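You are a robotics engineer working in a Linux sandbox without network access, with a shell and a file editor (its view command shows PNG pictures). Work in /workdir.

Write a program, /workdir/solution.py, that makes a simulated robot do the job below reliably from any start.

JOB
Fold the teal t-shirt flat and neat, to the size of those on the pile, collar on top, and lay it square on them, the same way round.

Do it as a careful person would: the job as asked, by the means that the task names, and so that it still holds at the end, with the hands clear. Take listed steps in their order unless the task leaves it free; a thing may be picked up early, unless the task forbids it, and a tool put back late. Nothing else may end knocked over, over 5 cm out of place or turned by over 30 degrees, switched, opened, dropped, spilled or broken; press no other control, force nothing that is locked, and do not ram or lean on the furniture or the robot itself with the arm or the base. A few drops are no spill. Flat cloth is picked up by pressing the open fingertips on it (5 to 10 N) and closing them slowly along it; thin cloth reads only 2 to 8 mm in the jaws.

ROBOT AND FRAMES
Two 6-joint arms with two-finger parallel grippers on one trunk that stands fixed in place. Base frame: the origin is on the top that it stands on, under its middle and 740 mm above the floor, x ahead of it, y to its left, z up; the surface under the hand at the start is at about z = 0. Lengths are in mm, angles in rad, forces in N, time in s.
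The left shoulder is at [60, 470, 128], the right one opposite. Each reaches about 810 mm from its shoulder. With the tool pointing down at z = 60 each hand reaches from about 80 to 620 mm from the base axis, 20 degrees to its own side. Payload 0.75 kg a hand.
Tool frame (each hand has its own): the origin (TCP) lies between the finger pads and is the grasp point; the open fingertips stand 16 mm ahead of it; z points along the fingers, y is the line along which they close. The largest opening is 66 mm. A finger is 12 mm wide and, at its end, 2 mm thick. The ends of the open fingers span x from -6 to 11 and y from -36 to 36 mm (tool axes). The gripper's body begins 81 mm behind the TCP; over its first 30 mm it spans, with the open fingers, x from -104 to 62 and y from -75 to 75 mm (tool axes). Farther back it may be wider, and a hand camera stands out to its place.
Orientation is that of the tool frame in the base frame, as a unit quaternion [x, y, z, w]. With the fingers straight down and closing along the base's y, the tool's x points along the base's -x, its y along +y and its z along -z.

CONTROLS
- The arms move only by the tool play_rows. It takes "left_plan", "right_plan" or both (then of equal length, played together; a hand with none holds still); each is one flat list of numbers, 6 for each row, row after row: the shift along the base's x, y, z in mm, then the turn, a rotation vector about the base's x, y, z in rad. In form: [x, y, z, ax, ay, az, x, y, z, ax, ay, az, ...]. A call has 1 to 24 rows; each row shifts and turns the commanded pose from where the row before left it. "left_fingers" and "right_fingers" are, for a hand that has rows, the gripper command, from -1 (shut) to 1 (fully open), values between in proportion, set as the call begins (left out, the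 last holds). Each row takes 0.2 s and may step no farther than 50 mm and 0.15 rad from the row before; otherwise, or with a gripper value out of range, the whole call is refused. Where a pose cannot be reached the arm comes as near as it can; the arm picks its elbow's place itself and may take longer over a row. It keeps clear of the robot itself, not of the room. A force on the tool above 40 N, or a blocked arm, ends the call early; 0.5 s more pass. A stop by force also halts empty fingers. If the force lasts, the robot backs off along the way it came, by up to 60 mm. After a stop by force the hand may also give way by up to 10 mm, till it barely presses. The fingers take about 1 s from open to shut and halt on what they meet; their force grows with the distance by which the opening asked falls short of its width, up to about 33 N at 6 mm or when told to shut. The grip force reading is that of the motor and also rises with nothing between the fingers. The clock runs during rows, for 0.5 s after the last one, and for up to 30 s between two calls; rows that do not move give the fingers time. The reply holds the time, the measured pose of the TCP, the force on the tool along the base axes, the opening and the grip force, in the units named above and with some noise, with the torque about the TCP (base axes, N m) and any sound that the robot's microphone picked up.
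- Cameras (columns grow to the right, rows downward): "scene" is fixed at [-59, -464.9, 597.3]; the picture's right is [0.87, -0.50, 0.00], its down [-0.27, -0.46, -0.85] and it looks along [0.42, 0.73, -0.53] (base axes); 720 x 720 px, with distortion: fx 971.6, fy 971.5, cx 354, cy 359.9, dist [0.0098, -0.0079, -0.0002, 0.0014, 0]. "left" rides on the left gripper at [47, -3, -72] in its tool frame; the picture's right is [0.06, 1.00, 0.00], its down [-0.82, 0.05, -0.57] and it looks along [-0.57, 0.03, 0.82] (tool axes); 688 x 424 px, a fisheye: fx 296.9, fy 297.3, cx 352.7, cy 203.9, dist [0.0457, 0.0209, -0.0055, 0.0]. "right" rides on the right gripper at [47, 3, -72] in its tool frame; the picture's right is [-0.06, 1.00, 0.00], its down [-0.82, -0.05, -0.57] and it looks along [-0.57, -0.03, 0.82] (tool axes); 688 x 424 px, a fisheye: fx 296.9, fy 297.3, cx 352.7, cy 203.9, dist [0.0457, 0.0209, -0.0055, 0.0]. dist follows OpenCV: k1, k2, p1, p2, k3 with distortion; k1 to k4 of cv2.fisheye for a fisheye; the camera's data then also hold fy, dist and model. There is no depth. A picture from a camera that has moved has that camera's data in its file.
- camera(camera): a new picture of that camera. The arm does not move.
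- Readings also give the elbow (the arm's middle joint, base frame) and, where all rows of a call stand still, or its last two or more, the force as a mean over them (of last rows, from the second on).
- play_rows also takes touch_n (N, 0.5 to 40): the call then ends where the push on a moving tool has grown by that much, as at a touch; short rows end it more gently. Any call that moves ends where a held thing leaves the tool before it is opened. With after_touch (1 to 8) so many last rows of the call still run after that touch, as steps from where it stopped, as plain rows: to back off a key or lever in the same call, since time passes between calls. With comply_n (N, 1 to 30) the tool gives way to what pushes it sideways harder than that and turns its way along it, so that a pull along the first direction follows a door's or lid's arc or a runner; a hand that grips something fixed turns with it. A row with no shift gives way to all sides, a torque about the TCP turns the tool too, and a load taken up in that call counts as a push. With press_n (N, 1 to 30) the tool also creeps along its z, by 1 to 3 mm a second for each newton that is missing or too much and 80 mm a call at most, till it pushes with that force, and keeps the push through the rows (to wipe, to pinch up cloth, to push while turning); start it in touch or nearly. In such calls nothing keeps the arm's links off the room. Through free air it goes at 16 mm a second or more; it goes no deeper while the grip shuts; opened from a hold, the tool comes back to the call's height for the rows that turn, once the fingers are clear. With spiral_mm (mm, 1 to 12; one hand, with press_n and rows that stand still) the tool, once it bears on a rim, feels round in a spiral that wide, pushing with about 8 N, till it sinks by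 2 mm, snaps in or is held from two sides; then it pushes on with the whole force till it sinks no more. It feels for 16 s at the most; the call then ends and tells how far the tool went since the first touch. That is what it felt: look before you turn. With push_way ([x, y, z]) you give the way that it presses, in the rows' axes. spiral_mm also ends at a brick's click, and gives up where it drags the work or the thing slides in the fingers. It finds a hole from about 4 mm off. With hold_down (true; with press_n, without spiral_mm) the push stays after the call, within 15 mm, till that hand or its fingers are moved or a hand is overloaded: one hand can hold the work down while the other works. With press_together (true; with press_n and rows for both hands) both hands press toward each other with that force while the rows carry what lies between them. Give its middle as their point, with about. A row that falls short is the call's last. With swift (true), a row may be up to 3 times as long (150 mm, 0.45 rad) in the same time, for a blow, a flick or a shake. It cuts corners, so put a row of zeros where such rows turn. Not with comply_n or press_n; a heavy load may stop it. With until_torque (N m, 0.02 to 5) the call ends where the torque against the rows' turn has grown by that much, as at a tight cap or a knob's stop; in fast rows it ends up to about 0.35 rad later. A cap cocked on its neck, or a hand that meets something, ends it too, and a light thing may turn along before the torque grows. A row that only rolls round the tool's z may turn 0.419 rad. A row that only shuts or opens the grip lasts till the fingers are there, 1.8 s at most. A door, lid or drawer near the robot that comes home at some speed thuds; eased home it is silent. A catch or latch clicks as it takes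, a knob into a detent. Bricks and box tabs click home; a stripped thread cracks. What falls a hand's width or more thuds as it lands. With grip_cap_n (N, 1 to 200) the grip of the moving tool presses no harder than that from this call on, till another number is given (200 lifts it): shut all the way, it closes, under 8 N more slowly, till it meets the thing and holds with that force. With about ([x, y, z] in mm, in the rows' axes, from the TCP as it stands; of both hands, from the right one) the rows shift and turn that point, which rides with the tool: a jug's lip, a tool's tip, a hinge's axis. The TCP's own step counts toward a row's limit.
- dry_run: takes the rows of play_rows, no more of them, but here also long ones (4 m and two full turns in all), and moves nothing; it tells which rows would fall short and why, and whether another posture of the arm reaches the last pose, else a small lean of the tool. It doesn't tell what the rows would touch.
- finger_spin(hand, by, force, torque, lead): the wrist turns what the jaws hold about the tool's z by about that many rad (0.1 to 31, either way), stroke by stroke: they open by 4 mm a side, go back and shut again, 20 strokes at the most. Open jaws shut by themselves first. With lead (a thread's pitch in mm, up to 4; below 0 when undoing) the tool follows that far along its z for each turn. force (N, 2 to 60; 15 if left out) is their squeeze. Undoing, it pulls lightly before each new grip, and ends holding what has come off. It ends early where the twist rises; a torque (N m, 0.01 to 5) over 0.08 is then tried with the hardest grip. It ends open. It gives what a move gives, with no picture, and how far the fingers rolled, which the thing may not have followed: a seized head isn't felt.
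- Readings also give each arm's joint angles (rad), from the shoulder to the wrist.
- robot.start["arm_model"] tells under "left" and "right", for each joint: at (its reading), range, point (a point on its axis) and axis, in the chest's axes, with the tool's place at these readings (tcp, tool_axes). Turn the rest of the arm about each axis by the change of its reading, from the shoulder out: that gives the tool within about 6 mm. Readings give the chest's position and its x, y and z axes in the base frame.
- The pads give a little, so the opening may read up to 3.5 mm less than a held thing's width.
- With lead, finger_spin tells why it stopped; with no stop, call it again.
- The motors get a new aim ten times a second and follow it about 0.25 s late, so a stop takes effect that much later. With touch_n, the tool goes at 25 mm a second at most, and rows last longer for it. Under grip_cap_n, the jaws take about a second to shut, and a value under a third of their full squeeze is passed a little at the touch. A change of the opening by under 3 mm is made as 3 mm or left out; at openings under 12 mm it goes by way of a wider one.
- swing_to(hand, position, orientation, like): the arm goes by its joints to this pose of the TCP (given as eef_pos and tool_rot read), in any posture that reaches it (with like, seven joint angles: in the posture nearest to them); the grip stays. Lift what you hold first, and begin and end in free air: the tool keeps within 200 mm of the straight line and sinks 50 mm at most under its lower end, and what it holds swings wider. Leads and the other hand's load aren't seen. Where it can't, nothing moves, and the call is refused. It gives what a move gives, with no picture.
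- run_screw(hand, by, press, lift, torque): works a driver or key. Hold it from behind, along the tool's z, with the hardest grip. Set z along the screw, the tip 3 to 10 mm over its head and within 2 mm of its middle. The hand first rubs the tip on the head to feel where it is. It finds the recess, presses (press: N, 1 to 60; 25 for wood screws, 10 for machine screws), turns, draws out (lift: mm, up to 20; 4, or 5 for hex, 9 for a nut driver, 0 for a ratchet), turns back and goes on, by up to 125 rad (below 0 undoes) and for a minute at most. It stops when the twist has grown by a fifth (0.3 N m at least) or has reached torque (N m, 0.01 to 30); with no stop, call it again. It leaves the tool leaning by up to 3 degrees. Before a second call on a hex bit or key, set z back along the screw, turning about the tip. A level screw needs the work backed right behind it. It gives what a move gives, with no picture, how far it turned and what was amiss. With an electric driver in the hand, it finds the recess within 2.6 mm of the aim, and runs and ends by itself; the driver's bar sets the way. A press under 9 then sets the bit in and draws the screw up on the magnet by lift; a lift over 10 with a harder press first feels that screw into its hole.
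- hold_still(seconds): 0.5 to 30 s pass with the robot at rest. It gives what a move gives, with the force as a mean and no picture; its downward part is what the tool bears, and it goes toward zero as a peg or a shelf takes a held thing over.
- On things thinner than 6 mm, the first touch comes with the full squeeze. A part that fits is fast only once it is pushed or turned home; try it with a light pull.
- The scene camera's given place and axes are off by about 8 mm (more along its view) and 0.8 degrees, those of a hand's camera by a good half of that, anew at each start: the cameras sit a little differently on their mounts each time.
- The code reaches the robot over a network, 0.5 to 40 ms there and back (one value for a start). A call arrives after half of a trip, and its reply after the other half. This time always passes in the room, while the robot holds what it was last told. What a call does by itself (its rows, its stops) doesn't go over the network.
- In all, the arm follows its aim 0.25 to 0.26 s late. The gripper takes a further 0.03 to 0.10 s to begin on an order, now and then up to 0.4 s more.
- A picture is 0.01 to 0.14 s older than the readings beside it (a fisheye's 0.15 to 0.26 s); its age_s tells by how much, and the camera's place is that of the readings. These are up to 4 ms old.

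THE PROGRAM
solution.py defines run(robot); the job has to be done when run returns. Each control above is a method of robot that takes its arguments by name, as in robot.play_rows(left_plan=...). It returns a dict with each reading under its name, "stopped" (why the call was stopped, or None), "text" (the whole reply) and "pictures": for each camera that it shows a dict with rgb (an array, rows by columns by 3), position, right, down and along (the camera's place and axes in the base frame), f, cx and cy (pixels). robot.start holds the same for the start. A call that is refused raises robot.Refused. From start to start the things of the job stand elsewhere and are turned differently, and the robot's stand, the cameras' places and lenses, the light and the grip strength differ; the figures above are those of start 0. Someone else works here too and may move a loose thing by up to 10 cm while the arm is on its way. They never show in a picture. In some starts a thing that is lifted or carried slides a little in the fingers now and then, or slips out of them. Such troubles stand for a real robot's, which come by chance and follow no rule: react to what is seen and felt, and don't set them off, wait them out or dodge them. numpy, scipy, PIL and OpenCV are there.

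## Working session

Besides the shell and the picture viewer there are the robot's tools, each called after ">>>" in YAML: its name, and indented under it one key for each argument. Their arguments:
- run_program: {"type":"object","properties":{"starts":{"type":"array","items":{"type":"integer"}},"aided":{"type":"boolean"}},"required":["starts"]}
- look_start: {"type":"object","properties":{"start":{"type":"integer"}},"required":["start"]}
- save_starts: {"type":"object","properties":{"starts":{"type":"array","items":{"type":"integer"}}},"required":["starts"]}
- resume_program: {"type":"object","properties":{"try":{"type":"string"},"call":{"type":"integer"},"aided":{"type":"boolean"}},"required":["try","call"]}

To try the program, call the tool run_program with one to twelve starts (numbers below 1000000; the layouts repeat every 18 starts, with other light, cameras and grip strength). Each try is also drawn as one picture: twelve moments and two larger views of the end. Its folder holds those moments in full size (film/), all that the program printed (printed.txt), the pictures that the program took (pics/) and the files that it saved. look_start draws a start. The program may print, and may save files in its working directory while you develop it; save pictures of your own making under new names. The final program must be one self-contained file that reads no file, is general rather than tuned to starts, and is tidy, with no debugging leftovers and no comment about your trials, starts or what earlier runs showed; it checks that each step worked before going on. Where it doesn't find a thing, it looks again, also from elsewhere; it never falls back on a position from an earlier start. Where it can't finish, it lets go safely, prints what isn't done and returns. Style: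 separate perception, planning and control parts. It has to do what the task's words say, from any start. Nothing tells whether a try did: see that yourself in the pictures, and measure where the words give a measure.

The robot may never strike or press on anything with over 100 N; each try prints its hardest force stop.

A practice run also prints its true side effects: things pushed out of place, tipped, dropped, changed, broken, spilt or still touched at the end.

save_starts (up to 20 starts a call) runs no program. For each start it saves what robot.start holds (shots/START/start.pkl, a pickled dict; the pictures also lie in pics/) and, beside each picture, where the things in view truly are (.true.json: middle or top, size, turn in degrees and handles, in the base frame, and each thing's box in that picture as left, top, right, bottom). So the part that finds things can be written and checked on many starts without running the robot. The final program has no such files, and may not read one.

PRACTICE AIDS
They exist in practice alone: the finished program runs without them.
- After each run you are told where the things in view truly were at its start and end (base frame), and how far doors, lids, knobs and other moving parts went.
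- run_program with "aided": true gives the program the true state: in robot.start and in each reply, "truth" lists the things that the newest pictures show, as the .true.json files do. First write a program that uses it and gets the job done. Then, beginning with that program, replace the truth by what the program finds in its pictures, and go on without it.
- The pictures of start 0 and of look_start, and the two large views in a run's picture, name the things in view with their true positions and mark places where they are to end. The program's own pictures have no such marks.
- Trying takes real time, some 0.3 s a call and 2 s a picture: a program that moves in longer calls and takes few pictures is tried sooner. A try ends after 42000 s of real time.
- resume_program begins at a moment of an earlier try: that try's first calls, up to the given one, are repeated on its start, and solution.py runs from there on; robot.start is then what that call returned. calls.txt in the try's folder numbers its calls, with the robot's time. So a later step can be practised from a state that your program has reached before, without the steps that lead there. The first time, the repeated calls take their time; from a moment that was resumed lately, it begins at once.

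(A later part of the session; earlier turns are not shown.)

```bash
cd /workdir/dev && cat src/30_planning.py src/35_handlings.py
```

```text
# ---------------------------------------------------------------- planning: arm postures

DOWN = Rot.from_quat([0, 1, 0, 0])
YAW_MIDDLE = {'left': -55.0, 'right': 55.0}  # the wrist rolls half a turn either way from about here
HAND_BALLS = np.array([  # x, y, z, radius in tool axes: fingers, body, both cameras, wrist
    [0, -22, -50, 20], [0, 22, -50, 20], [0, -48, -96, 30], [0, 48, -96, 30], [44, 0, -88, 22],
    [-55, 0, -105, 25], [-95, 0, -125, 38], [0, 0, -140, 38], [0, 0, -200, 44]], float)
ARM_BALLS = np.array([[0.2, 32], [0.4, 32], [0.6, 32], [0.8, 32], [1.0, 45]])  # part of the way to the elbow, radius
BALL_RADII = np.r_[HAND_BALLS[:, 3], ARM_BALLS[:, 1]]
POLE = ((0.0, 60.0, 58.0), (60.0, 120.0, 40.0), (120.0, 900.0, 20.0))  # from z, to z, radius
WALL_HEIGHT = 340.0
LEAST_REACH = {'left': 130.0, 'right': 235.0}  # of the wrist; the right elbow has no room to lean back
SIDE_LIMIT = 550.0  # a wall may stand right beside an arm's plate
TILTS = np.array([t for t in itertools.product(np.arange(-80, 81, 8.0), repeat=2) if np.hypot(*t) <= 80])
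TWISTS = np.array([0, -15, 15, -30, 30, -45, 45, -60, 60], float)
FORBIDDEN = 10000.0
HOVER = 65.0


def rotation(yaw, tilt):
    """The tool pointing down, turned by yaw, its fingers then leaned by the vector tilt."""
    yaw, tilt = np.radians(yaw), np.radians(tilt)
    zero = np.zeros_like(yaw)
    lean = Rot.from_rotvec(np.stack([tilt[..., 1], -tilt[..., 0], zero], -1))
    return lean * Rot.from_rotvec(np.stack([zero, zero, yaw], -1)) * DOWN


@dataclass
class Pose:
    """Where the fingertips are and how the tool is turned; at yaw 0 they close along y."""
    tip: np.ndarray
    yaw: float = 0.0
    tilt: np.ndarray = field(default_factory=lambda: np.zeros(2))

    @classmethod
    def of(cls, hand, tip, rot):
        z = rot.apply(UP)
        tilt = unit(z[:2]) * math.degrees(math.acos(np.clip(-z[2], -1, 1)))
        yaw = heading((rot.inv() * rotation(0.0, tilt)).inv().apply([1, 0, 0]) * [1, -1, 1])
        return cls(tip, YAW_MIDDLE[hand] + wrap(yaw - YAW_MIDDLE[hand]), tilt)

    @property
    def rot(self):
        return rotation(self.yaw, self.tilt)

    def moved(self, shift):
        return replace(self, tip=self.tip + shift)

    def drawn_back(self, by):
        return self.moved(-by * self.rot.apply(UP))

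    def blend(self, other, part):
        return Pose(*(a + (b - a) * part for a, b in
                      ((self.tip, other.tip), (self.yaw, other.yaw), (self.tilt, other.tilt))))


def postures(hand, tip, yaw, tilt):
    """For many tool turns at one tip place: the balls that bound the arm, and how far it is overstrained."""
    tool = rotation(yaw, tilt).as_matrix()
    x, y, z = np.moveaxis(tool, -1, 0)
    tcp = tip - TIP * z
    elbow, wrist, hinge = arm_links(hand, tcp, z)
    reach, upper, fore = wrist - SHOULDER[hand], unit(elbow - SHOULDER[hand]), unit(wrist - elbow)
    twist = np.arctan2(dot(hinge, z), dot(np.cross(hinge, fore), z))
    pitch = np.arccos(dot(fore, z))
    roll = np.degrees(np.arctan2(reach[:, 1], reach[:, 0])) - yaw
    roll = np.radians(roll + wrap(np.degrees(np.arctan2(dot(fore, y), -dot(fore, x))) - roll))
    beyond = (pitch - 2.03, 0.35 - pitch, abs(twist) - 1.7, abs(roll) - 2.8,
              np.arccos(upper[:, 2]) - 1.4, np.arccos(dot(upper, fore)) - 2.45)  # rad
    strain = 100 * np.maximum(beyond, 0).sum(0) + np.maximum(np.linalg.norm(reach, axis=1) - 588, 0)
    strain += np.maximum(LEAST_REACH[hand] - np.linalg.norm(reach[:, :2], axis=1), 0)
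    hand_balls = tcp[:, None] + np.einsum('nij,bj->nbi', tool, HAND_BALLS[:, :3])
    arm_balls = wrist[:, None] + ARM_BALLS[:, :1] * (elbow - wrist)[:, None]
    return np.concatenate([hand_balls, arm_balls], 1), strain


def room_clearance(room, balls):
    """The least gap between each set of balls and the table, the wall, the pole and the pile."""
    z = balls[..., 2] - room.table
    gaps = [z + 6, SIDE_LIMIT - abs(balls[..., 1]),
            np.maximum(-room.wall.local(balls)[..., 0], z - WALL_HEIGHT)]
    from_pole = np.hypot(np.maximum(balls[..., 0], 0), balls[..., 1])  # no arm gets round behind it
    gaps += [np.hypot(np.maximum(from_pole - radius, 0), np.maximum(z - top, 0)) for _, top, radius in POLE]
    if room.pile:
        pile = room.pile
        outside = np.maximum(abs(pile.frame.local(balls)) - [pile.length / 2, pile.width / 2], 0)
        gaps.append(np.hypot(np.linalg.norm(outside, axis=-1), np.maximum(balls[..., 2] - pile.top, 0)))
    return (np.min(gaps, 0) - BALL_RADII).min(-1)


def crowding(gap):
    return FORBIDDEN * (gap < 8) + 20 * np.maximum(8 - gap, 0) + 0.6 * np.maximum(30 - gap, 0)


def best_poses(room, choices, back=0.0):
    """choices: hand -> (tip, yaws, tilts, costs). Gives the cheapest poses that keep clear, and their cost.

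    With back, they must also keep clear when drawn back that far along the fingers.
    """
    rated = {}
    for hand, (tip, yaw, tilt, cost) in choices.items():
        balls, strain = postures(hand, tip, yaw, tilt)
        if back:
            drawn_back, more = postures(hand, tip - back * rotation(yaw, tilt).apply(UP), yaw, tilt)
            strain, cost = np.maximum(strain, more), cost + crowding(room_clearance(room, drawn_back))
        cost = cost + FORBIDDEN * (strain > 0) + 20 * strain + crowding(room_clearance(room, balls))
        order = np.argsort(cost)
        order = np.r_[order[:40], order[40:600:8]]
        rated[hand] = order, cost[order], balls[order]
    if len(rated) == 1:
        picks, total = [0], next(iter(rated.values()))[1][0]
    else:
        (_, cost_a, balls_a), (_, cost_b, balls_b) = rated.values()
        apart = np.linalg.norm(balls_a[:, None, :, None] - balls_b[None, :, None], axis=-1)
        cost = cost_a[:, None] + cost_b + crowding((apart - BALL_RADII[:, None] - BALL_RADII).min((2, 3)))
        picks, total = np.unravel_index(cost.argmin(), cost.shape), cost.min()
    poses = {}
    for (hand, (tip, yaw, tilt, _)), pick in zip(choices.items(), picks):
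        index = rated[hand][0][pick]
        poses[hand] = Pose(np.asarray(tip, float), float(yaw[index]), tilt[index])
    return poses, float(total)


def free_choices(wish, before, firm):
    """Any turn of the tool, priced by how far it is from the wish and from the pose before.

    firm is a further price on the lean that would turn held cloth within its own plane.
    """
    yaw = np.repeat(wish.yaw + TWISTS, len(TILTS))
    tilt = np.tile(TILTS + wish.tilt, (len(TWISTS), 1))
    cost = 0.8 * abs(yaw - wish.yaw) + np.linalg.norm(tilt - wish.tilt, axis=1)
    cost += firm * abs((tilt - wish.tilt) @ towards(wish.yaw))
    if before:
        cost += 0.01 * ((yaw - before.yaw) ** 2 + ((tilt - before.tilt) ** 2).sum(1))
    return wish.tip, yaw, tilt, cost


def pinch_choices(tip, yaw, slack, wished_tilt):
    """Turns that keep both fingertips level: the tool may lean only about the line along which they close."""
    twist, lean = (g.ravel() for g in np.meshgrid(np.arange(-slack, slack + 1, 5.0), np.arange(-48, 49, 3.0)))
    turn = np.radians(yaw + twist)
    tilt = lean[:, None] * np.c_[np.cos(turn), np.sin(turn)]
    return tip, yaw + twist, tilt, 1.5 * abs(twist) + np.linalg.norm(tilt - wished_tilt, axis=1)


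def plan_path(room, wishes, start=None, firm=0.0):
    """wishes: a list of hand -> Pose. Gives the nearest poses that can be had, and their cost."""
    path, total = [], 0.0
    for wish in wishes:
        before = path[-1] if path else start or {}
        poses, cost = best_poses(room, {h: free_choices(w, before.get(h), firm) for h, w in wish.items()})
        path.append(poses)
        total += cost
    return path, total


@dataclass
class Grasp:
    """A place on the cloth's outline and how to pinch it."""
    point: np.ndarray
    outward: np.ndarray
    closing: float  # the heading along which the fingers close
    opening: float
    inset: float = 5.0
    kind: str = 'corner'  # or 'edge', 'spot'
    slack: float = 15.0  # by which the closing heading may be missed
    lean: float = 0.0  # wished for, with the fingers pointing inward

    @property
    def centre(self):
        return self.point - self.inset * self.outward


@dataclass
class Way:
    """Where a hand carries what it holds: the place, how far that is turned, and the wished lean of the fingers."""
    tip: np.ndarray
    turn: float = 0.0
    tilt: np.ndarray = field(default_factory=lambda: np.zeros(2))


def plan_carry(room, grasps, legs, firm):
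    """The pinch poses from which the legs (lists of hand -> Way) are carried out best, the legs' poses, the cost."""
    plans = []
    ways = [way for leg in legs for way in leg]
    for flips in itertools.product((-90, 90), repeat=len(grasps)):
        yaws = {h: YAW_MIDDLE[h] + wrap(g.closing + flip - YAW_MIDDLE[h]) for (h, g), flip in zip(grasps.items(), flips)}
        choices = {h: pinch_choices(np.r_[g.centre, room.table], yaws[h], g.slack, -g.lean * g.outward)
                   for h, g in grasps.items()}
        pinch, cost = best_poses(room, choices, HOVER)
        if cost > FORBIDDEN:
            continue
        wishes = [{h: Pose(w.tip, pinch[h].yaw + w.turn, w.tilt) for h, w in way.items()} for way in ways]
        path, more = plan_path(room, wishes, pinch, firm)
        plans.append((3 * cost + more, pinch, path))
    if not plans:
        return None, None, np.inf
    cost, pinch, path = min(plans, key=lambda plan: plan[0])
    ends = np.cumsum([len(leg) for leg in legs])
    return pinch, [path[end - len(leg):end] for end, leg in zip(ends, legs)], cost


def spaced_like(poses, planned, got):
    """The poses with the hands as much farther apart, and as much out of level, as got is against planned."""
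    if len(poses) == 1:
        return poses
    line, planned, got = (p['left'].tip - p['right'].tip for p in (poses, planned, got))
    half = (unit(line) * (np.linalg.norm(got) - np.linalg.norm(planned)) + UP * (got - planned)) / 2
    return {'left': poses['left'].moved(half), 'right': poses['right'].moved(-half)}


def plan_travel(room, start, goal):
    """A way for empty hands over the things on the table."""
    level = room.table + 130
    a, b = ({h: p.moved(UP * max(level - p.tip[2], 0)) for h, p in poses.items()} for poses in (start, goal))
    far = max(max(distance(a[h].tip, b[h].tip) / 110, abs(a[h].yaw - b[h].yaw) / 40) for h in goal)
    wishes = [{h: a[h].blend(b[h], part) for h in goal} for part in np.linspace(0, 1, 2 + int(far))]
    return plan_path(room, wishes)[0] + [goal]


# ---------------------------------------------------------------- planning: how the shirt is handled

SIDES = {'left': 1, 'right': -1}
TABLE_MIDDLE = np.array([320.0, 90.0])
PLACES = np.array(list(itertools.product(np.arange(420.0, 561, 10), np.arange(-40.0, 261, 10))))


@dataclass
class Handling:
    """Pinches, the legs (ways, mm a row) along which they are carried, and where the fingers slip off to."""
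    name: str
    grasps: dict
    layers: int  # of cloth that a pinch should take
    legs: list
    away: dict = field(default_factory=dict)
    firm: float = 0.0


@dataclass
class Plan:
    """A handling with the poses for its pinches and its legs."""
    handling: Handling
    pinch: dict
    paths: list
    cost: float


def choose_plan(room, handlings):
    """For the first handling that the arms can do, else the one they come nearest to; None if no pinch is in reach."""
    plans = []
    for handling in handlings:
        plans.append(Plan(handling, *plan_carry(room, handling.grasps, [ways for ways, _ in handling.legs], handling.firm)))
        if plans[-1].cost < FORBIDDEN:
            break
    return min((plan for plan in plans if plan.pinch), key=lambda plan: plan.cost, default=None)


@dataclass
class Hold:
    """The line between the two pinches: the left hand is on its frame's left."""
    frame: Frame
    half: float
    floor: float
    leans: dict

    @classmethod
    def of(cls, grasps, room, stretch=0.0):
        left, right = (grasps[h].centre for h in HANDS)
        return cls(Frame.across(left, right), distance(left, right) / 2 + stretch, room.table, {h: g.lean for h, g in grasps.items()})

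    def over(self, frame, ahead, height, lean=0.0):
        """The hands' ways with the line across frame, so far ahead of it and so high."""
        turn = wrap(frame.angle - self.frame.angle)
        return {h: Way(np.r_[frame.point(ahead, side * self.half), self.floor + height], turn,
                       lean * frame.ahead - side * self.leans[h] * frame.left) for h, side in SIDES.items()}

    def along(self, frame, stations):
        return [self.over(frame, *station) for station in stations]


def table_clearance(room, points):
    """How far places on the table lie from the wall, the pole's foot, the arms' plates and the pile."""
    pile = room.pile
    from_pile = abs(pile.frame.local(points)) - [pile.length / 2 + 10, pile.width / 2 + 10]
    from_plates = np.maximum(points[..., 0] - 170, 370 - abs(points[..., 1]))
    return np.min([-room.wall.local(points)[..., 0], np.linalg.norm(points, axis=-1) - POLE[0][2], from_plates,
                   from_pile.max(-1), 450 - points[..., 1]], 0)


def choose_place(room, outline, visits, angles, wrists=()):
    """The frame in which cloth of this half outline lies clear and the visits (hand, a, b, height) are easiest.

    wrists are places (hand, a, b) over which a wrist must get for the next pinch.
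    """
    outline = np.array(outline, float)
    outline = np.concatenate([np.linspace(p, q, 6) for p, q in zip(outline, outline[1:])])
    outline = np.concatenate([outline * [1, part] for part in np.linspace(-1, 1, 7)])
    options = []
    for angle in angles:
        turn = Frame(np.zeros(2), angle)
        cost = (np.maximum(30 - table_clearance(room, PLACES[:, None] + turn.point(*outline.T)).min(1), 0) / 6) ** 2
        for hand, a, b, height in visits:
            tip = PLACES + turn.point(a, b)
            out = np.linalg.norm(tip - SHOULDER[hand][:2], axis=1)
            beyond = np.hypot(out, height + WRIST + TIP - SHOULDER[hand][2]) - 560
            cost += (np.maximum(beyond, 0) / 80) ** 2 + (np.maximum(beyond - 225, 0) / 6) ** 2
            cost += (np.maximum(200 - out, 0) / 25) ** 2 + (np.maximum(135 - np.linalg.norm(tip, axis=1), 0) / 20) ** 2
            cost += (np.maximum(room.wall.local(tip)[:, 0] + 70, 0) / 25) ** 2 * (height < WALL_HEIGHT)
        for hand, a, b in wrists:
            cost += (np.maximum(np.linalg.norm(PLACES + turn.point(a, b) - SHOULDER[hand][:2], axis=1) - 555, 0) / 8) ** 2
        options.append((cost.min(), Frame(PLACES[cost.argmin()], angle)))
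    return min(options, key=lambda option: option[0])[1]


def both_hands(a, half, height):
    return [(hand, a, side * half, height) for hand, side in SIDES.items()]


def plan_sleeve_stretch(room, shirt):
    """Lifts the heap by its sleeve ends, draws them apart, and lays it down with the hem towards the robot."""
    middle = shirt.points.mean(0)
    ends = sorted(find_sleeve_ends(shirt), key=lambda end: -end[1])
    grasps = {h: Grasp(end, unit(end - middle), 100, 43, 0, 'spot', 30) for h, end in zip(HANDS, ends)}
    wide = replace(Hold.of(grasps, room), frame=Frame(middle, 0.0), half=HALF_SPAN - 15)
    place = choose_place(room, [(25, 0), (25, HALF_SPAN), (-60, HALF_SPAN), (-70, HALF_BODY + 20), (-300, HALF_BODY + 20), (-300, 0)],
                         both_hands(0, wide.half, 35) + both_hands(-270, wide.half, 370), [0])
    lift = [{h: Way(np.r_[g.centre, room.table + 190]) for h, g in grasps.items()},
            replace(wide, half=170).over(place, -200, 370), wide.over(place, -270, 370)]
    lay = wide.along(place, [(-280, 300), (-220, 220), (-130, 130), (-40, 70), (0, 35)])
    yield Handling('stretch', grasps, 1, [(lift, 35), (lay, 30)])


def plan_flattening(room, shirt, corners):
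    """Hangs the shirt from a left and a right corner and lays it out flat, ending with them near the robot."""
    edge = Frame.across(*corners)
    inward = np.sign(edge.local(shirt.points.mean(0))[0])
    outward = [unit(side * edge.left - inward * edge.ahead) for side in SIDES.values()]
    grasps = {h: Grasp(corner, out, heading(out), 33, 5, 'corner', 10) for h, corner, out in zip(HANDS, corners, outward)}
    hold, length = Hold.of(grasps, room), BODY_LENGTH
    place = choose_place(room, [(0, 0), (-95, HALF_SPAN - 15), (-195, 200), (-170, HALF_BODY), (-length, HALF_BODY), (-length, 0)],
                         both_hands(20, hold.half, length) + both_hands(-length, hold.half, 10),
                         np.arange(-25, 1, 2.5), [('left', -170, -75), ('right', 130 - length, -75)])
    lift = hold.along(hold.frame, [(70 * inward, 150), (150 * inward, 320)])
    lift += hold.along(place, [(-70, length + 35), (20, length + 15)])
    lay = hold.along(place, [(20, length + 3), (-35, length - 30), (-220, 215), (-335, 110, 15), (20 - length, 35, 30)])
    yield Handling('flatten', grasps, 1, [(lift, 35), (lay, 28), (hold.along(place, [(5 - length, 10, 30)]), 15)],
                   {h: 12 * unit(side * place.left - place.ahead) for h, side in SIDES.items()})


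FOLD = dict(half=86, inset=6, open=(42, 50), zig=27, turn=0)


def plan_side_folds(room, shirt, chest, corners):
    """Hangs the shirt from its right fold line and lays it down in a zigzag, which tucks both sides under."""
    v = FOLD
    half, length = v['half'], BODY_LENGTH
    held = half - v['inset']
    hem = Frame(chest.point(room.pile.length / 2 - length), chest.angle)
    if corners and distance(*corners) > 1.65 * HALF_BODY:
        hem = Frame.across(*corners)
    shoulder = Frame(chest.point(room.pile.length / 2 - 20), chest.angle)
    ends = [shirt.edge(end.point(0, v['inset'] - min(out, shirt.sides(end, -30 * way)[1])), way * end.ahead, 45)
            for end, way, out in ((shoulder, 1, half), (hem, -1, half + 3))]
    line = unit(ends[0] - ends[1])
    grasps = {h: Grasp(end, side * line, heading(line) + 90, opening, inset, 'edge')
              for (h, side), end, opening, inset in zip(SIDES.items(), ends, v['open'], (17, 10))}
    hold = Hold.of(grasps, room, 7)
    visits = [(hand, a, b, height) for hand, a in zip(HANDS, (-30, 10 - length))
              for b, height in ((-110, 360), (50, 170), (0, 100), (-half, 10))]
    strip = choose_place(room, [(0, 0), (0, half + 10), (-length, half + 10), (-length, 0)],
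                         visits + both_hands(-length / 2, half, 0), np.arange(-10, 6, 2.5))
    place = Frame(strip.point(-10 - length / 2), strip.angle - 90)
    z, hang, turn = v['zig'], held + HALF_SPAN + 5, 2 * half + v['turn']
    lift = hold.along(hold.frame, [(-40, 130), (-90, 260)]) + hold.along(place, [(z + 10, hang + 36), (z + hang - turn - half + 11, hang + 36)])
    legs = [(lift, 35), (hold.along(place, [(z + hang - turn - half + 3, hang)]), 18),
            (hold.along(place, [(z + 72 - half, turn + 71), (z - 8 - half, turn)]), 25),
            (hold.along(place, [(52 - half, turn - 35), (0, turn + 4 - half, -15), (held - 20, 40, -30)]), 22),
            (hold.along(place, [(held + 2, 16, -30)]), 15)]
    yield Handling('fold', grasps, 2, legs, {h: 10 * place.ahead for h in HANDS})


STACK = dict(lift=[(35, 90), (85, 175), (100, 260)], apart=94, open=66, fold=9, pleat=26, stretch=3, lean=dict(left=44, right=4))


def plan_stacking(room, shirt, chest):
    """Lifts the strip at its middle, so that the halves hang back to back, and lays it on the pile, collar first."""
    pile, v = room.pile, STACK
    front = pile.length / 2
    edges = [shirt.edge(chest.point(-front - v['fold'], side * pile.width / 2), side * chest.left, 45) for side in SIDES.values()]
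    inset = (distance(*edges) - v['apart']) / 2
    grasps = {h: Grasp(edge, side * chest.left, chest.angle, v['open'], inset, 'edge', 0, v['lean'][h])
              for (h, side), edge in zip(SIDES.items(), edges)}
    hold = Hold.of(grasps, room, v['stretch'])
    lift = hold.along(hold.frame, v['lift'])
    hold = replace(hold, floor=pile.top)
    hang = pile.length + v['fold'] - v['pleat']
    for drag in (25, 10, -5):
        start = front + drag
        skew = 0.12 * max(distance(pile.frame.point(start, hold.half), SHOULDER['left'][:2]) - 690, 0)
        landing = Frame(pile.frame.point(0, skew), pile.frame.angle)  # a left arm at full stretch swings the cloth to the right
        legs = [(lift, 22), (hold.along(landing, [(start + 8, hang + 42)]), 25),
                (hold.along(landing, [(start, hang + 15)]), 12),
                (hold.along(landing, [(start - 45, hang - 25)]), 18),
                (hold.along(pile.frame, [(0, front), (58 - front, 48)]), 20),
                (hold.along(pile.frame, [(v['pleat'] - front, 20)]), 12)]
        yield Handling('stack', grasps, 4, legs, {h: -10 * pile.frame.ahead for h in HANDS}, 1.0)


def plan_drag(room, shirt):
    """Draws a shirt that lies out of reach towards the middle, with one hand."""
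    way = TABLE_MIDDLE - shirt.points.mean(0)
    spot = shirt.lobe(shirt.extreme(unit(way)))
    for hand in sorted(HANDS, key=lambda h: distance(spot, SHOULDER[h][:2])):
        ways = [{hand: Way(np.r_[spot + part * way, room.table + 30])} for part in (0.6, 1.2)]
        yield Handling('drag', {hand: Grasp(spot, unit(way), 90, 40, 0, 'spot', 45)}, 1, [(ways, 25)])


def next_steps(room, shirt, tolerance):
    """What would bring the shirt on from how it lies, the best first; a strip is stacked if true within tolerance."""
    chest = find_chest(shirt.map, room.pile)
    corners = find_hem_corners(shirt, chest)
    if chest and abs(chest.angle) < 35 and lies_full_length(shirt, chest):
        if strip_error(shirt, chest, room.pile) < tolerance:
            yield plan_stacking(room, shirt, chest)
        yield plan_side_folds(room, shirt, chest, corners)
    if corners:
        hem = Frame.across(*corners)
        if -30 < hem.angle < 110 and lies_face_down(shirt):  # hung from its right side, it is turned like a page
            yield plan_flattening(room, shirt, [shirt.extreme(towards(hem.angle - 35)), corners[1]])
        yield plan_flattening(room, shirt, corners if abs(hem.angle) < 110 else corners[::-1])
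    yield plan_sleeve_stretch(room, shirt)
    yield plan_drag(room, shirt)


def plan_next(room, shirt, tolerance):
    for handlings in next_steps(room, shirt, tolerance):
        with suppress(Trouble):
            plan = choose_plan(room, handlings)
            if plan:
                return plan
    raise Trouble('the shirt is out of reach')
```

```bash
cd /workdir/dev && cat src/40_control.py src/45_skills.py src/48_job.py
```

```text
# ---------------------------------------------------------------- control

MAX_ROWS = 24
MAX_SHIFT, MAX_TURN = 49.0, 0.148  # mm and rad in one row
FULL_OPENING = 66.0


def split_rows(rows):
    """Divides the rows (hand -> array) that are too long for the robot."""
    sizes = [np.linalg.norm(r.reshape(-1, 2, 3), axis=2) / [MAX_SHIFT, MAX_TURN] for r in rows.values()]
    parts = 1 + np.max(sizes, (0, 2)).astype(int)
    return {h: np.repeat(r / parts[:, None], parts, 0) for h, r in rows.items()}


class Arms:
    """Moves the hands in corrected coordinates: what the cameras showed to be wrong in the readings is taken out."""

    def __init__(self, robot):
        self.robot = robot
        self.reading = robot.start
        self.offsets = {h: np.zeros(6) for h in HANDS}

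    def read_tool(self, hand):
        return np.array(self.reading[hand + '_eef_pos'], float), Rot.from_quat(self.reading[hand + '_tool_rot'])

    def pose(self, hand):
        tcp, tool = turn_joints(hand, *self.read_tool(hand), self.offsets[hand])
        return Pose.of(hand, tcp + TIP * tool.apply(UP), tool)

    def poses(self, hands=HANDS):
        return {h: self.pose(h) for h in hands}

    def miss(self, poses):
        return max(distance(self.pose(h).tip, p.tip) for h, p in poses.items())

    def gap(self, hand):
        return self.reading[hand + '_finger_gap']

    def rows(self, hand, poses):
        tool = Rot.concatenate([p.rot for p in poses])
        tcp, tool = turn_joints(hand, np.array([p.tip for p in poses]) - TIP * tool.apply(UP), tool, -self.offsets[hand])
        tcp -= trailing(hand, tcp, tool.apply(UP), np.array(self.reading[hand + '_force']))
        return np.c_[np.diff(tcp, axis=0), (tool[1:] * tool[:-1].inv()).as_rotvec()]

    def play(self, rows, opening=None, **how):
        """Plays rows (hand -> array) in as many calls as they need."""
        count = len(next(iter(rows.values())))
        if opening is not None:
            opening = opening if isinstance(opening, dict) else dict.fromkeys(rows, opening)
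            how.update({h + '_fingers': 2 * opening[h] / FULL_OPENING - 1 for h in rows})
        for first in range(0, count, MAX_ROWS):
            plans = {h + '_plan': r[first:first + MAX_ROWS].ravel().tolist() for h, r in rows.items()}
            try:
                self.reading = self.robot.play_rows(**plans, **how)
            except self.robot.Refused as refusal:
                raise Trouble(f'a move was refused: {refusal}') from refusal
            if self.reading['stopped']:
                raise Trouble('a move was stopped: ' + self.reading['stopped'])

    def follow(self, path, step=40.0, opening=None, rest=0):
        """Goes from the present poses through path (a list of hand -> Pose), at most step mm a row."""
        hands = list(path[0])
        track = {h: [self.pose(h)] for h in hands}
        for goal in path:
            count = 1
            for h in hands:
                a, b = track[h][-1], goal[h]
                turn = math.radians(math.hypot(b.yaw - a.yaw, distance(a.tilt, b.tilt)))
                count = max(count, math.ceil(distance(a.tip, b.tip) / step), math.ceil(1.15 * turn / MAX_TURN))
            for h in hands:
                a = track[h][-1]
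                track[h] += [a.blend(goal[h], (i + 1) / count) for i in range(count)]
        for t in track.values():
            t[-1:] = [t[-2].blend(t[-1], 0.7)] + t[-1:] * (1 + rest)  # the last row is split so as to stop softly
        self.play(split_rows({h: self.rows(h, t) for h, t in track.items()}), opening)

    def stand(self, hands, rows, opening=None, **how):
        self.play({h: np.zeros((rows, 6)) for h in hands}, opening, **how)

    def picture(self, hand):
        return self.robot.camera(camera=hand)['pictures'][hand]


# ---------------------------------------------------------------- skills

CAMERA_FROM_TIP = np.array([47.0, 0.0, -88.0])
PARKED = {'left': ((300, 330, 260), 0, (0, 0)), 'right': ((300, -300, 250), 0, (0, 0))}  # fingertips, yaw, tilt
FIRST_LOOKS = [
    {'left': ((160, 170, 340), 0, (-8, 0)), 'right': ((120, -230, 340), 0, (-24, 8))},
    {'left': ((330, 140, 330), 0, (-16, 0)), 'right': ((340, -240, 290), 0, (-16, 0))},
    {'left': ((200, 40, 230), -20, (0, 0)), 'right': ((190, -330, 220), 20, (-8, 8))},
    {'left': ((210, 290, 280), -35, (0, 0)), 'right': ((220, -70, 270), 0, (-16, 0))}]
SURVEY_LOOKS = [dict(PARKED, left=look) for look in (
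    ((140, 160, 360), 0, (-8, -8)), ((290, 270, 360), 0, (-8, -8)), ((380, 90, 340), 0, (-8, -16)))]
ELSEWHERE = np.array([[0, 0, 0], [35, -25, 15], [-15, 35, 25]], float)  # shifts of the looks, one after each trouble
PRESS = {1: 6, 2: 7, 4: 9}  # N with which the fingertips take up so many layers
LEAST_GAP = {1: 0.9, 2: 2.6, 4: 5.2}  # the opening that tells of so many layers in the jaws


class Worker:
    """Looks and handles cloth."""

    def __init__(self, robot):
        self.arms = Arms(robot)
        self.room = Room()
        self.mounts = {}
        self.troubles = 0

    def note(self, what, *data):
        pass

    def raw_view(self, hand):
        return View.of(hand, self.arms.picture(hand), *self.arms.read_tool(hand))

    def view(self, hand):
        return self.mounts[hand].corrected(self.raw_view(hand))

    def travel(self, goal):
        self.arms.follow(plan_travel(self.room, self.arms.poses(goal), goal), 45, FULL_OPENING, rest=2)

    def take_post(self, look):
        shift = ELSEWHERE[self.troubles % len(ELSEWHERE)]
        wish = {h: Pose(tip + shift, yaw, np.array(tilt, float)) for h, (tip, yaw, tilt) in look.items()}
        self.travel(plan_path(self.room, [wish])[0][0])

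    def learn_room(self):
        """Looks from several places, learns the errors of cameras and arms, and finds the pile and the wall."""
        views = []
        for look in FIRST_LOOKS:
            self.take_post(look)
            views += [self.raw_view(h) for h in HANDS]
        self.note('first', views)
        self.mounts, places = adjust_mounts(views, {h: find_mount([v for v in views if v.hand == h]) for h in HANDS})
        self.arms.offsets = {h: mount.offsets for h, mount in self.mounts.items()}
        views = [self.mounts[v.hand].corrected(v) for v in views]
        self.room.wall = find_wall(draw_map(views, self.mounts, TABLE_CHART, self.room.table)) or self.room.wall
        rough = find_pile(views, self.mounts, places)
        self.room.pile = find_folded(self.look_at_pile(rough, rough.top), rough.top)

    def look_at_pile(self, pile, height):
        frame, views = pile.frame, []
        tilt = -20 * frame.ahead
        for ahead in (-45, 15, 75):
            tip = np.r_[frame.point(ahead), height + 220] - rotation(frame.angle, tilt).apply(CAMERA_FROM_TIP)
            self.take_post(dict(PARKED, right=(tip, frame.angle, tilt)))
            views.append(self.view('right'))
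        self.note('pile', views)
        return draw_map(views, self.mounts, Chart.around(frame, 460, 460, 1.0), height)

    def find_pile_again(self):
        pile = self.room.pile
        frame = find_chest(self.look_at_pile(pile, pile.top), pile)
        self.room.pile = frame and replace(pile, frame=frame)
        if not frame:
            raise Trouble('the pile is not where it was')

    def survey(self):
        """The loose shirt, seen from above by the left camera."""
        views = []
        for look in SURVEY_LOOKS:
            self.take_post(look)
            views.append(self.view('left'))
        self.note('survey', views)
        return Shirt.on(draw_map(views, self.mounts, TABLE_CHART, self.room.table + 5, self.room))

    def aim(self, hand, grasp, shirt):
        """The grasp as a close look shows it."""
        view = self.view(hand)
        close = draw_map([view], self.mounts, Chart.around(Frame(grasp.point, 0.0), 180, 180, 1.0), self.room.table + 4, self.room)
        shift, differs = find_shift(shirt.map, close)
        point, near = grasp.point + shift, Shirt(close, close.cloth)
        self.note('aim', view, close, grasp, shift, differs)
        if differs > 0.15:
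            raise Trouble('the shirt is not where it was seen')
        if grasp.kind == 'corner':
            point = near.extreme(grasp.outward, point, 22)
        elif grasp.kind == 'edge':
            point = near.edge(point, grasp.outward, 22)
        return replace(grasp, point=point)

    def pinch(self, grasps, poses, layers):
        """Presses the open fingertips on the cloth and shuts them; again and harder where they took too little."""
        arms, hands = self.arms, list(grasps)
        poses = {h: replace(poses[h], tip=np.r_[g.centre, self.room.table]) for h, g in grasps.items()}
        openings = {h: g.opening for h, g in grasps.items()}
        for press in np.linspace(PRESS[layers], 10, 3):
            arms.follow([{h: poses[h].moved(28 * UP) for h in hands}], 25, openings, rest=1)
            arms.follow([{h: poses[h].moved(10 * UP) for h in hands}], 15)
            arms.stand(hands, 5, press_n=press, push_way=[0, 0, -1])
            self.note('pressed', poses)
            arms.stand(hands, 6, 0, press_n=press, push_way=[0, 0, -1])
            self.note('shut', poses)
            hands = [h for h in hands if arms.gap(h) < LEAST_GAP[layers]]
            if not hands or press == 10:
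                break
            arms.stand(hands, 1, openings)
        return arms.poses(grasps)

    def check_hold(self, hands):
        for hand in hands:
            if self.arms.gap(hand) < LEAST_GAP[1]:
                raise Trouble(f'the {hand} hand holds no cloth')

    def carry(self, legs):
        """Follows the legs (path, mm a row); if that goes wrong, brings the cloth back the way it came."""
        hands = list(legs[0][0][0])
        way = []
        try:
            for path, step in legs:
                done, way = len(way), way + path
                self.arms.follow(path, step)
                self.note('at', path[-1])
                self.check_hold(hands)
            if self.arms.miss(way[-1]) > 7:
                self.arms.follow(way[-1:], step)
                self.note('at', path[-1])
        except Trouble:
            reached = min(range(done, len(way)), key=lambda i: self.arms.miss(way[i]))
            self.arms.follow(way[max(reached - 1, 0)::-1], 28)
            raise

    def let_go(self, hands, away):
        """Opens a little and draws the fingers off the cloth in the direction away (hand -> vector)."""
        self.arms.stand(hands, 1, 24)
        off = {h: p.moved(np.r_[away.get(h, (0, 0)), 12]) for h, p in self.arms.poses(hands).items()}
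        clear = plan_path(self.room, [{h: p.drawn_back(30).moved(30 * UP) for h, p in off.items()}])[0]
        self.arms.follow([off] + clear, 20)

    def handle(self, plan, shirt):
        """Carries out the plan, with the pinches aimed anew from close by."""
        handling, grasps = plan.handling, plan.handling.grasps
        self.note('plan', handling, plan.cost)
        if len(grasps) == 1:
            self.take_post(PARKED)
        self.travel({h: p.drawn_back(HOVER) for h, p in plan.pinch.items()})
        grasps = {h: self.aim(h, g, shirt) for h, g in grasps.items()}
        try:
            pinched = self.pinch(grasps, plan.pinch, handling.layers)
            self.room.table = min(p.tip[2] for p in pinched.values()) - 1
            legs = [([spaced_like(poses, plan.pinch, pinched) for poses in path], step)
                    for path, (_, step) in zip(plan.paths, handling.legs)]
            self.carry([([{h: p.moved(25 * UP) for h, p in pinched.items()}], 13)] + legs)
        finally:
            self.let_go(list(grasps), handling.away)

# ---------------------------------------------------------------- the job

MOST_STEPS, MOST_TROUBLES, MOST_STACKINGS = 20, 7, 3
STRIP_TOLERANCE, STACK_TOLERANCE = 25.0, 25.0


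class Job:
    """Looks how the shirt lies and does what that calls for, till it lies neatly on the pile."""

    def __init__(self, worker):
        self.worker, self.room = worker, worker.room
        self.done = []  # the names of the handlings that were carried out
        self.missing = 'the pile was not found'

    def work_on_shirt(self):
        self.missing = 'the shirt is not folded and on the pile'
        tolerance = 0.0
        if self.done[-1:] == ['fold']:
            self.worker.find_pile_again()
            tolerance = STRIP_TOLERANCE + 4 * (self.done.count('fold') - self.done.count('stack') - 1)
        shirt = self.worker.survey()
        self.carry_out(plan_next(self.room, shirt, tolerance), shirt)

    def check_stack(self):
        pile = self.room.pile
        self.missing = 'the shirt is on the pile, but was not seen to be neat'
        top_map = self.worker.look_at_pile(pile, pile.top + FOLDED_HEIGHT)
        chest = find_chest(top_map, pile)
        if chest and stacking_error(top_map, chest, pile) < STACK_TOLERANCE:
            self.missing = None
        return True

    def carry_out(self, plan, shirt):
        self.worker.handle(plan, shirt)
        self.done.append(plan.handling.name)

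    def run(self):
        for _ in range(MOST_STEPS):
            try:
                if not self.room.pile:
                    self.worker.learn_room()
                elif self.done[-1:] != ['stack']:
                    self.work_on_shirt()
                elif self.check_stack():
                    break
            except Trouble as trouble:
                print('Trouble:', trouble)
                self.worker.troubles += 1
                if self.worker.troubles == MOST_TROUBLES:
                    break
        try:
            self.worker.take_post(PARKED)
        except Trouble as trouble:
            print('The hands are not parked:', trouble)
        print(f'Not done: {self.missing}.' if self.missing else 'Done.')


def run(robot):
    Job(Worker(robot)).run()
```

```bash
cd /workdir/dev && cat debug.py e14.py build.sh && cat core.py && cat t27.py t40.py
```

```text
# ---------------------------------------------------------------- development only
import pickle, time, zlib
T0 = time.time()
LAYOUT = {(312,22):0,(338,93):1,(220,99):2,(220,106):3,(330,46):4,(225,177):5,(305,108):6,(219,73):7,(205,139):8,(335,42):9,(285,159):10,(327,42):11,(327,69):12,(286,-5):13,(317,104):14,(342,35):15,(266,68):16,(322,146):17}
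def plain(o):
    if isinstance(o, Rot): return ('Rot', o.as_quat())
    if hasattr(o, '__dataclass_fields__'): return (type(o).__name__, {k: plain(getattr(o, k)) for k in o.__dataclass_fields__})
    if isinstance(o, dict): return {k: plain(v) for k, v in o.items()}
    if isinstance(o, (list, tuple)): return [plain(v) for v in o]
    return o
def log(*a):
    with open('log.txt', 'a') as f: print(*a, file=f)
np.set_printoptions(suppress=True, precision=1, linewidth=200)
STAGES = dict(stretch='A', flatten='B', fold='J', stack='K', unstack='U', drag='D')
class LoggedJob(Job):
    def work_on_shirt(self):
        self.worker.stage = dict(stretch='B', flatten='J', fold='K', unstack='J').get((self.done or [''])[-1], 'A')
        super().work_on_shirt()
    def check_stack(self):
        self.worker.stage = 'Z'; self.worker.scene()
        return super().check_stack()
def logged(name):
    f = globals()[name]
    def g(*a):
        r = f(*a); log('   ', name, np.round(r)); return r
    globals()[name] = g
logged('stacking_error'); logged('strip_error')
class Logged(Worker):
    count = 0
    stage = ''
    truth = None
    def __init__(self, robot):
        super().__init__(robot)
        self.truth = robot.start.get('truth')
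        def picture(hand):
            r = robot.camera(camera=hand)
            self.truth = r.get('truth')
            return r['pictures'][hand]
        self.arms.picture = picture
        play = self.arms.play
        rows = robot.play_rows
        class Proxy:
            start = robot.start
            def __getattr__(_, name): return getattr(robot, name)
            def play_rows(_, **k):
                r = rows(**k)
                with open('moves.pkl', 'ab') as f: pickle.dump((self.stage, k, {a: b for a, b in r.items() if a not in ('pictures', 'truth')}), f)
                return r
        with open('moves.pkl', 'ab') as f: pickle.dump(('start', {}, {a: b for a, b in robot.start.items() if a not in ('pictures', 'truth')}), f)
        self.arms.robot = Proxy()
        def played(*a, **k):
            try: play(*a, **k)
            finally:
                for key, v in self.arms.reading.items():
                    if 'reach' in key or 'sound' in key or 'heard' in key: log('   !!', self.stage, self.arms.reading['t'], key[:30], str(v)[:110])
        self.arms.play = played
    def own(self):
        for t in self.truth or []:
            if 'own_corners' in t: return t
    def note(self, what, *data):
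        a = self.arms
        s = f"{self.stage} {what} t={a.reading['t']} w={time.time()-T0:.0f}"
        if what in ('pressed', 'shut', 'lifted', 'at'):
            for h, p in data[0].items():
                q = a.pose(h)
                s += f" | {h[0]} {np.round(p.tip).astype(int)} e={q.tip - p.tip} yaw={q.yaw:.0f} tilt={np.round(q.tilt).astype(int)} g={a.gap(h)} F={np.round(a.reading[h+'_force']).astype(int)}"
            log(s)
            if what == 'shut': self.legs = 0
            if what == 'at':
                self.legs += 1
                if self.stage + str(self.legs) in getattr(self, 'scenes', ''): self.scene()
            return
        if what == 'plan': self.stage = STAGES[data[0].name]
        if what == 'plan': return log(s, data[0].name, 'cost', round(data[1]), 'end', [np.round(w.tip) for w in data[0].legs[-1][0][-1].values()])
        if what == 'aim': s += f" {data[0].hand} shift={data[3]} differs={data[4]:.3f}"
        t = self.own()
        if what in ('survey', 'scene') and t: s += f" open={t['lies_open']} top={t['top_z']} own={np.round(t['own_corners']).astype(int).tolist()} neck={t['neck']}"
        log(s)
        self.count += 1
        data = [d for d in data if not isinstance(d, Map) or what == 'aim']
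        with open(f'{self.count:03d}_{self.stage}_{what}.pkl', 'wb') as f:
            f.write(zlib.compress(pickle.dumps(plain(dict(data=data, room=self.room, mounts=self.mounts, truth=self.truth))), 1))
    def scene(self):
        p = self.arms.picture('scene')
        cv2.imwrite(f'{self.count:03d}_{self.stage}_scene{self.arms.reading["t"]}.jpg', p['rgb'][..., ::-1])
        t = self.own()
        if t: log(self.stage, 'scene', f"top={t['top_z']} own={np.round(t['own_corners']).astype(int).tolist()} neck={t['neck']}")

ORDER = [2, 3, 9, 12, 15, 16, 0, 1, 5, 6, 7, 11]
def pat(W, hands, ahead, out, depth, opening=50):
    room, arms = W.room, W.arms
    frame, top = room.pile.frame, room.pile.top
    (poses,), cost = plan_path(room, [{h: Pose(np.r_[frame.point(ahead, side * out), top + 70], frame.angle - 90 * SIDES[h]) for h, side in hands.items()}])
    poses = {h: p.moved(-50 * UP) for h, p in poses.items()}; opening = 60 / len(hands)
    log('pat', hands, ahead, out, depth, round(cost))
    if cost > FORBIDDEN: return
    over = {h: p.moved(50 * UP) for h, p in poses.items()}
    W.travel(over)
    arms.stand(list(hands), 1, opening)
    down = {h: p.moved(-(20 + depth) * UP) for h, p in poses.items()}
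    arms.follow([down], 15, rest=2); W.legs = 0
    W.note('at', down)
    arms.follow([over], 20)
def run(robot):
    W = Logged(robot); W.scenes = 'K3'
    k = 0
    if W.own():
        c = W.own()['centre'][:2]
        n = LAYOUT[min(LAYOUT, key=lambda q: distance(q, c))]
        k = ORDER.index(n) if n in ORDER else 0
    FOLD.update(half=(82, 77)[k % 2], open=((42, 50), (38, 50))[k % 2]); STACK.update(apart=(72, 90)[k // 2 % 2])
    log('variant', FOLD['half'], STACK['apart'], k % 3)
    job = LoggedJob(W); job.run()
    if job.done[-1:] == ['stack']:
        try:
            for ahead, depth in ((30, 0), (20, 18)):
                W.stage = 'P'
                for hands in ([SIDES] if k % 3 == 0 else [dict(right=1), dict(right=-1)]): pat(W, hands, ahead, 50, depth)
                job.check_stack()
            W.take_post(PARKED)
        except Trouble as e: print(e)
    print(''.join(STAGES[d] for d in job.done))
#!/bin/bash
cd /workdir/dev; cat src/[0-4]*.py debug.py "$@" > ../solution.py
import glob, pickle, time, sys, os
for _f in sorted(glob.glob('/workdir/dev/src/[0-4]*.py')): exec(compile(open(_f).read(), _f, 'exec'))
sys.path.insert(0,'/workdir/dev')
from mont import montage
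np.set_printoptions(suppress=True,precision=1,linewidth=170)
def show(m, pts=(), mask=None, text=''):
    T=m.rgb[...,::-1].copy()
    if mask is not False: cv2.drawContours(T,cv2.findContours((m.cloth if mask is None else mask).astype(np.uint8),cv2.RETR_LIST,cv2.CHAIN_APPROX_NONE)[0],-1,(0,255,255),1)
    for p,c in pts:
        i=-m.chart.frame.local(p)/m.chart.cell; cv2.circle(T,(int(round(i[1])),int(round(i[0]))),3,c,1)
    cv2.putText(T,text,(3,T.shape[0]-6),0,.5,(0,0,255),1)
    return T
import zlib
def unplain(o):
    if isinstance(o, tuple) and len(o) == 2 and isinstance(o[0], str):
        if o[0] == 'Rot': return Rot.from_quat(o[1])
        cls = globals()[o[0]]
        return cls(**{k: unplain(v) for k, v in o[1].items() if k in cls.__dataclass_fields__})
    if isinstance(o, dict): return {k: unplain(v) for k, v in o.items()}
    if isinstance(o, list): return [unplain(v) for v in o]
    return o
def rec(f): return unplain(pickle.loads(zlib.decompress(open(f, 'rb').read())))
def own(d):
    for t in d['truth'] or []:
        if 'own_corners' in t: return t
def survey_map(d, chart=None, hide=True):
    return draw_map(d['data'][0], d['mounts'], chart or TABLE_CHART, d['room'].table + 5, d['room'] if hide else None)
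import json
def layout(n):
    th={}
    for c in ['scene','left','right']:
        for t in json.load(open(f'/workdir/shots/{n}/pics/000_{c}.true.json'))['things']: th[(t['name'],tuple(t['centre']))]=t
    p=max([t for t in th.values() if 'folded' in t['name']],key=lambda t:t['top_z']); c=np.array(p['corners'])[:,:2]; cs=c[np.argsort(c[:,0])]; d=cs[2]+cs[3]-cs[0]-cs[1]
    f=Frame(c.mean(0),heading(d)); f=Frame(f.point(7),f.angle)
    return Room(p['top_z']-60,Frame(np.array([580.,0]),0.),Pile(f,213,176,p['top_z']-3))
def plain(o):
    if isinstance(o, Rot): return ('Rot', o.as_quat())
    if hasattr(o, '__dataclass_fields__'): return (type(o).__name__, {k: plain(getattr(o, k)) for k in o.__dataclass_fields__})
    if isinstance(o, dict): return {k: plain(v) for k, v in o.items()}
    if isinstance(o, (list, tuple)): return [plain(v) for v in o]
    return o
exec(open('/workdir/dev/core.py').read())
def sweep(views,chart,heights):
    cost=[]
    G=[cv2.cvtColor(v.rgb,cv2.COLOR_RGB2GRAY).astype(np.float32) for v in views]
    G=[cv2.GaussianBlur(g,(0,0),.8)-cv2.GaussianBlur(g,(0,0),4) for g in G]; G=[g/np.sqrt(cv2.GaussianBlur(g*g,(0,0),5)+1) for g in G]
    for z in heights:
        P=chart.points(z); S=[v.sample(g,P) for v,g in zip(views,G)]; W=[v.sample(v.clear*255,P)>250 for v in views]
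        num=sum(S[i]*S[j]*(W[i]&W[j]) for i,j in itertools.combinations(range(len(S)),2)); den=sum((W[i]&W[j])*1. for i,j in itertools.combinations(range(len(S)),2))
        cost.append(cv2.GaussianBlur(num.astype(np.float32),(0,0),7/chart.cell)/(cv2.GaussianBlur(den,(0,0),7/chart.cell)+.05))
    return heights[np.argmax(cost,0)].astype(np.float32)
def surface(d,p,z):
    ch=Chart.around(p.frame,290,290,1.0); H=sweep(d['data'][0],ch,np.arange(z-35,z+35,1.5)); H=ndimage.median_filter(H,11)
    P=np.dstack([ch.points(),H]); ch2=replace(ch); ch2.points=lambda h:P
    return H,draw_map(d['data'][0],d['mounts'],ch2,0)
def finals(run,S=()):
    """first Z look after each stacking"""
    for s in S or sorted([f.split('start')[1] for f in glob.glob(f'/workdir/runs/{run}_start*')],key=int):
        fs=sorted(glob.glob(f'/workdir/runs/{run}_start{s}/[0-9]*.pkl'))
        for a,b in zip(fs,fs[1:]):
            if b.endswith('Z_pile.pkl') and not a.endswith('Z_pile.pkl'): yield s,b
if __name__=='__main__':
  ims=[]
  for s,f in finals(sys.argv[1],sys.argv[2:]):
    d=rec(f); p=d['room'].pile; H,m=surface(d,p,p.top+25); c=145; core=H[c-85:c+80,c-70:c+70]-p.top
    top=draw_map(d['data'][0],d['mounts'],Chart.around(p.frame,290,290,1.0),p.top+22); im=show(top,[],False,f'{s} L{int(s)%18}'); cv2.rectangle(im,(int(c-p.width/2),int(c-p.length/2)),(int(c+p.width/2),int(c+p.length/2)),(0,0,255),1); ims.append(im)
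    im=cv2.applyColorMap(np.clip((H-p.top)*5,0,255).astype(np.uint8),cv2.COLORMAP_JET); im[~m.cloth]=255; ims.append(im)
    ch=find_chest(top,p); t=own(d); txt=f"{s} L{int(s)%18} h{np.percentile(core,[5,50,95]).round().astype(int)} sd {core.std():.1f}"
    if ch: txt+=f" print {p.frame.local(ch.origin).round().astype(int)} {ch.angle-p.frame.angle:.0f} err {stacking_error(top,ch,p):.0f}"
    if t:
        q=max([t for t in d['truth'] if 'folded' in t['name']],key=lambda t:t['top_z']); L=lambda x:p.frame.local(x).round().astype(int).tolist()
        txt+=f" thick {t['top_z']-q['top_z']:.0f} neck {L(t['neck'])} hem {L(t['own_corners'][:2])} sl {L(t['own_corners'][2:])}"
    print(txt)
  montage(ims,'/workdir/tmp/m.jpg',6,265)
exec(open('/workdir/dev/core.py').read())
F='/workdir/tmp/shirts.pkl'
C=pickle.load(open(F,'rb')) if os.path.exists(F) else {}
for f in sorted(glob.glob('/workdir/runs/01[1-9]_start*/*_survey.pkl')):
    if f not in C:
        try:
            d=rec(f); m=survey_map(d); C[f]=zlib.compress(pickle.dumps(plain((Shirt.on(m),find_chest(m,d['room'].pile),own(d),d['room']))),1)
        except Exception as e: print(f,repr(e))
pickle.dump(C,open(F,'wb'))
def shirts(pat=''):
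    for f,v in C.items():
        if pat in f: yield (f[14:],*unplain(pickle.loads(zlib.decompress(v))))
```

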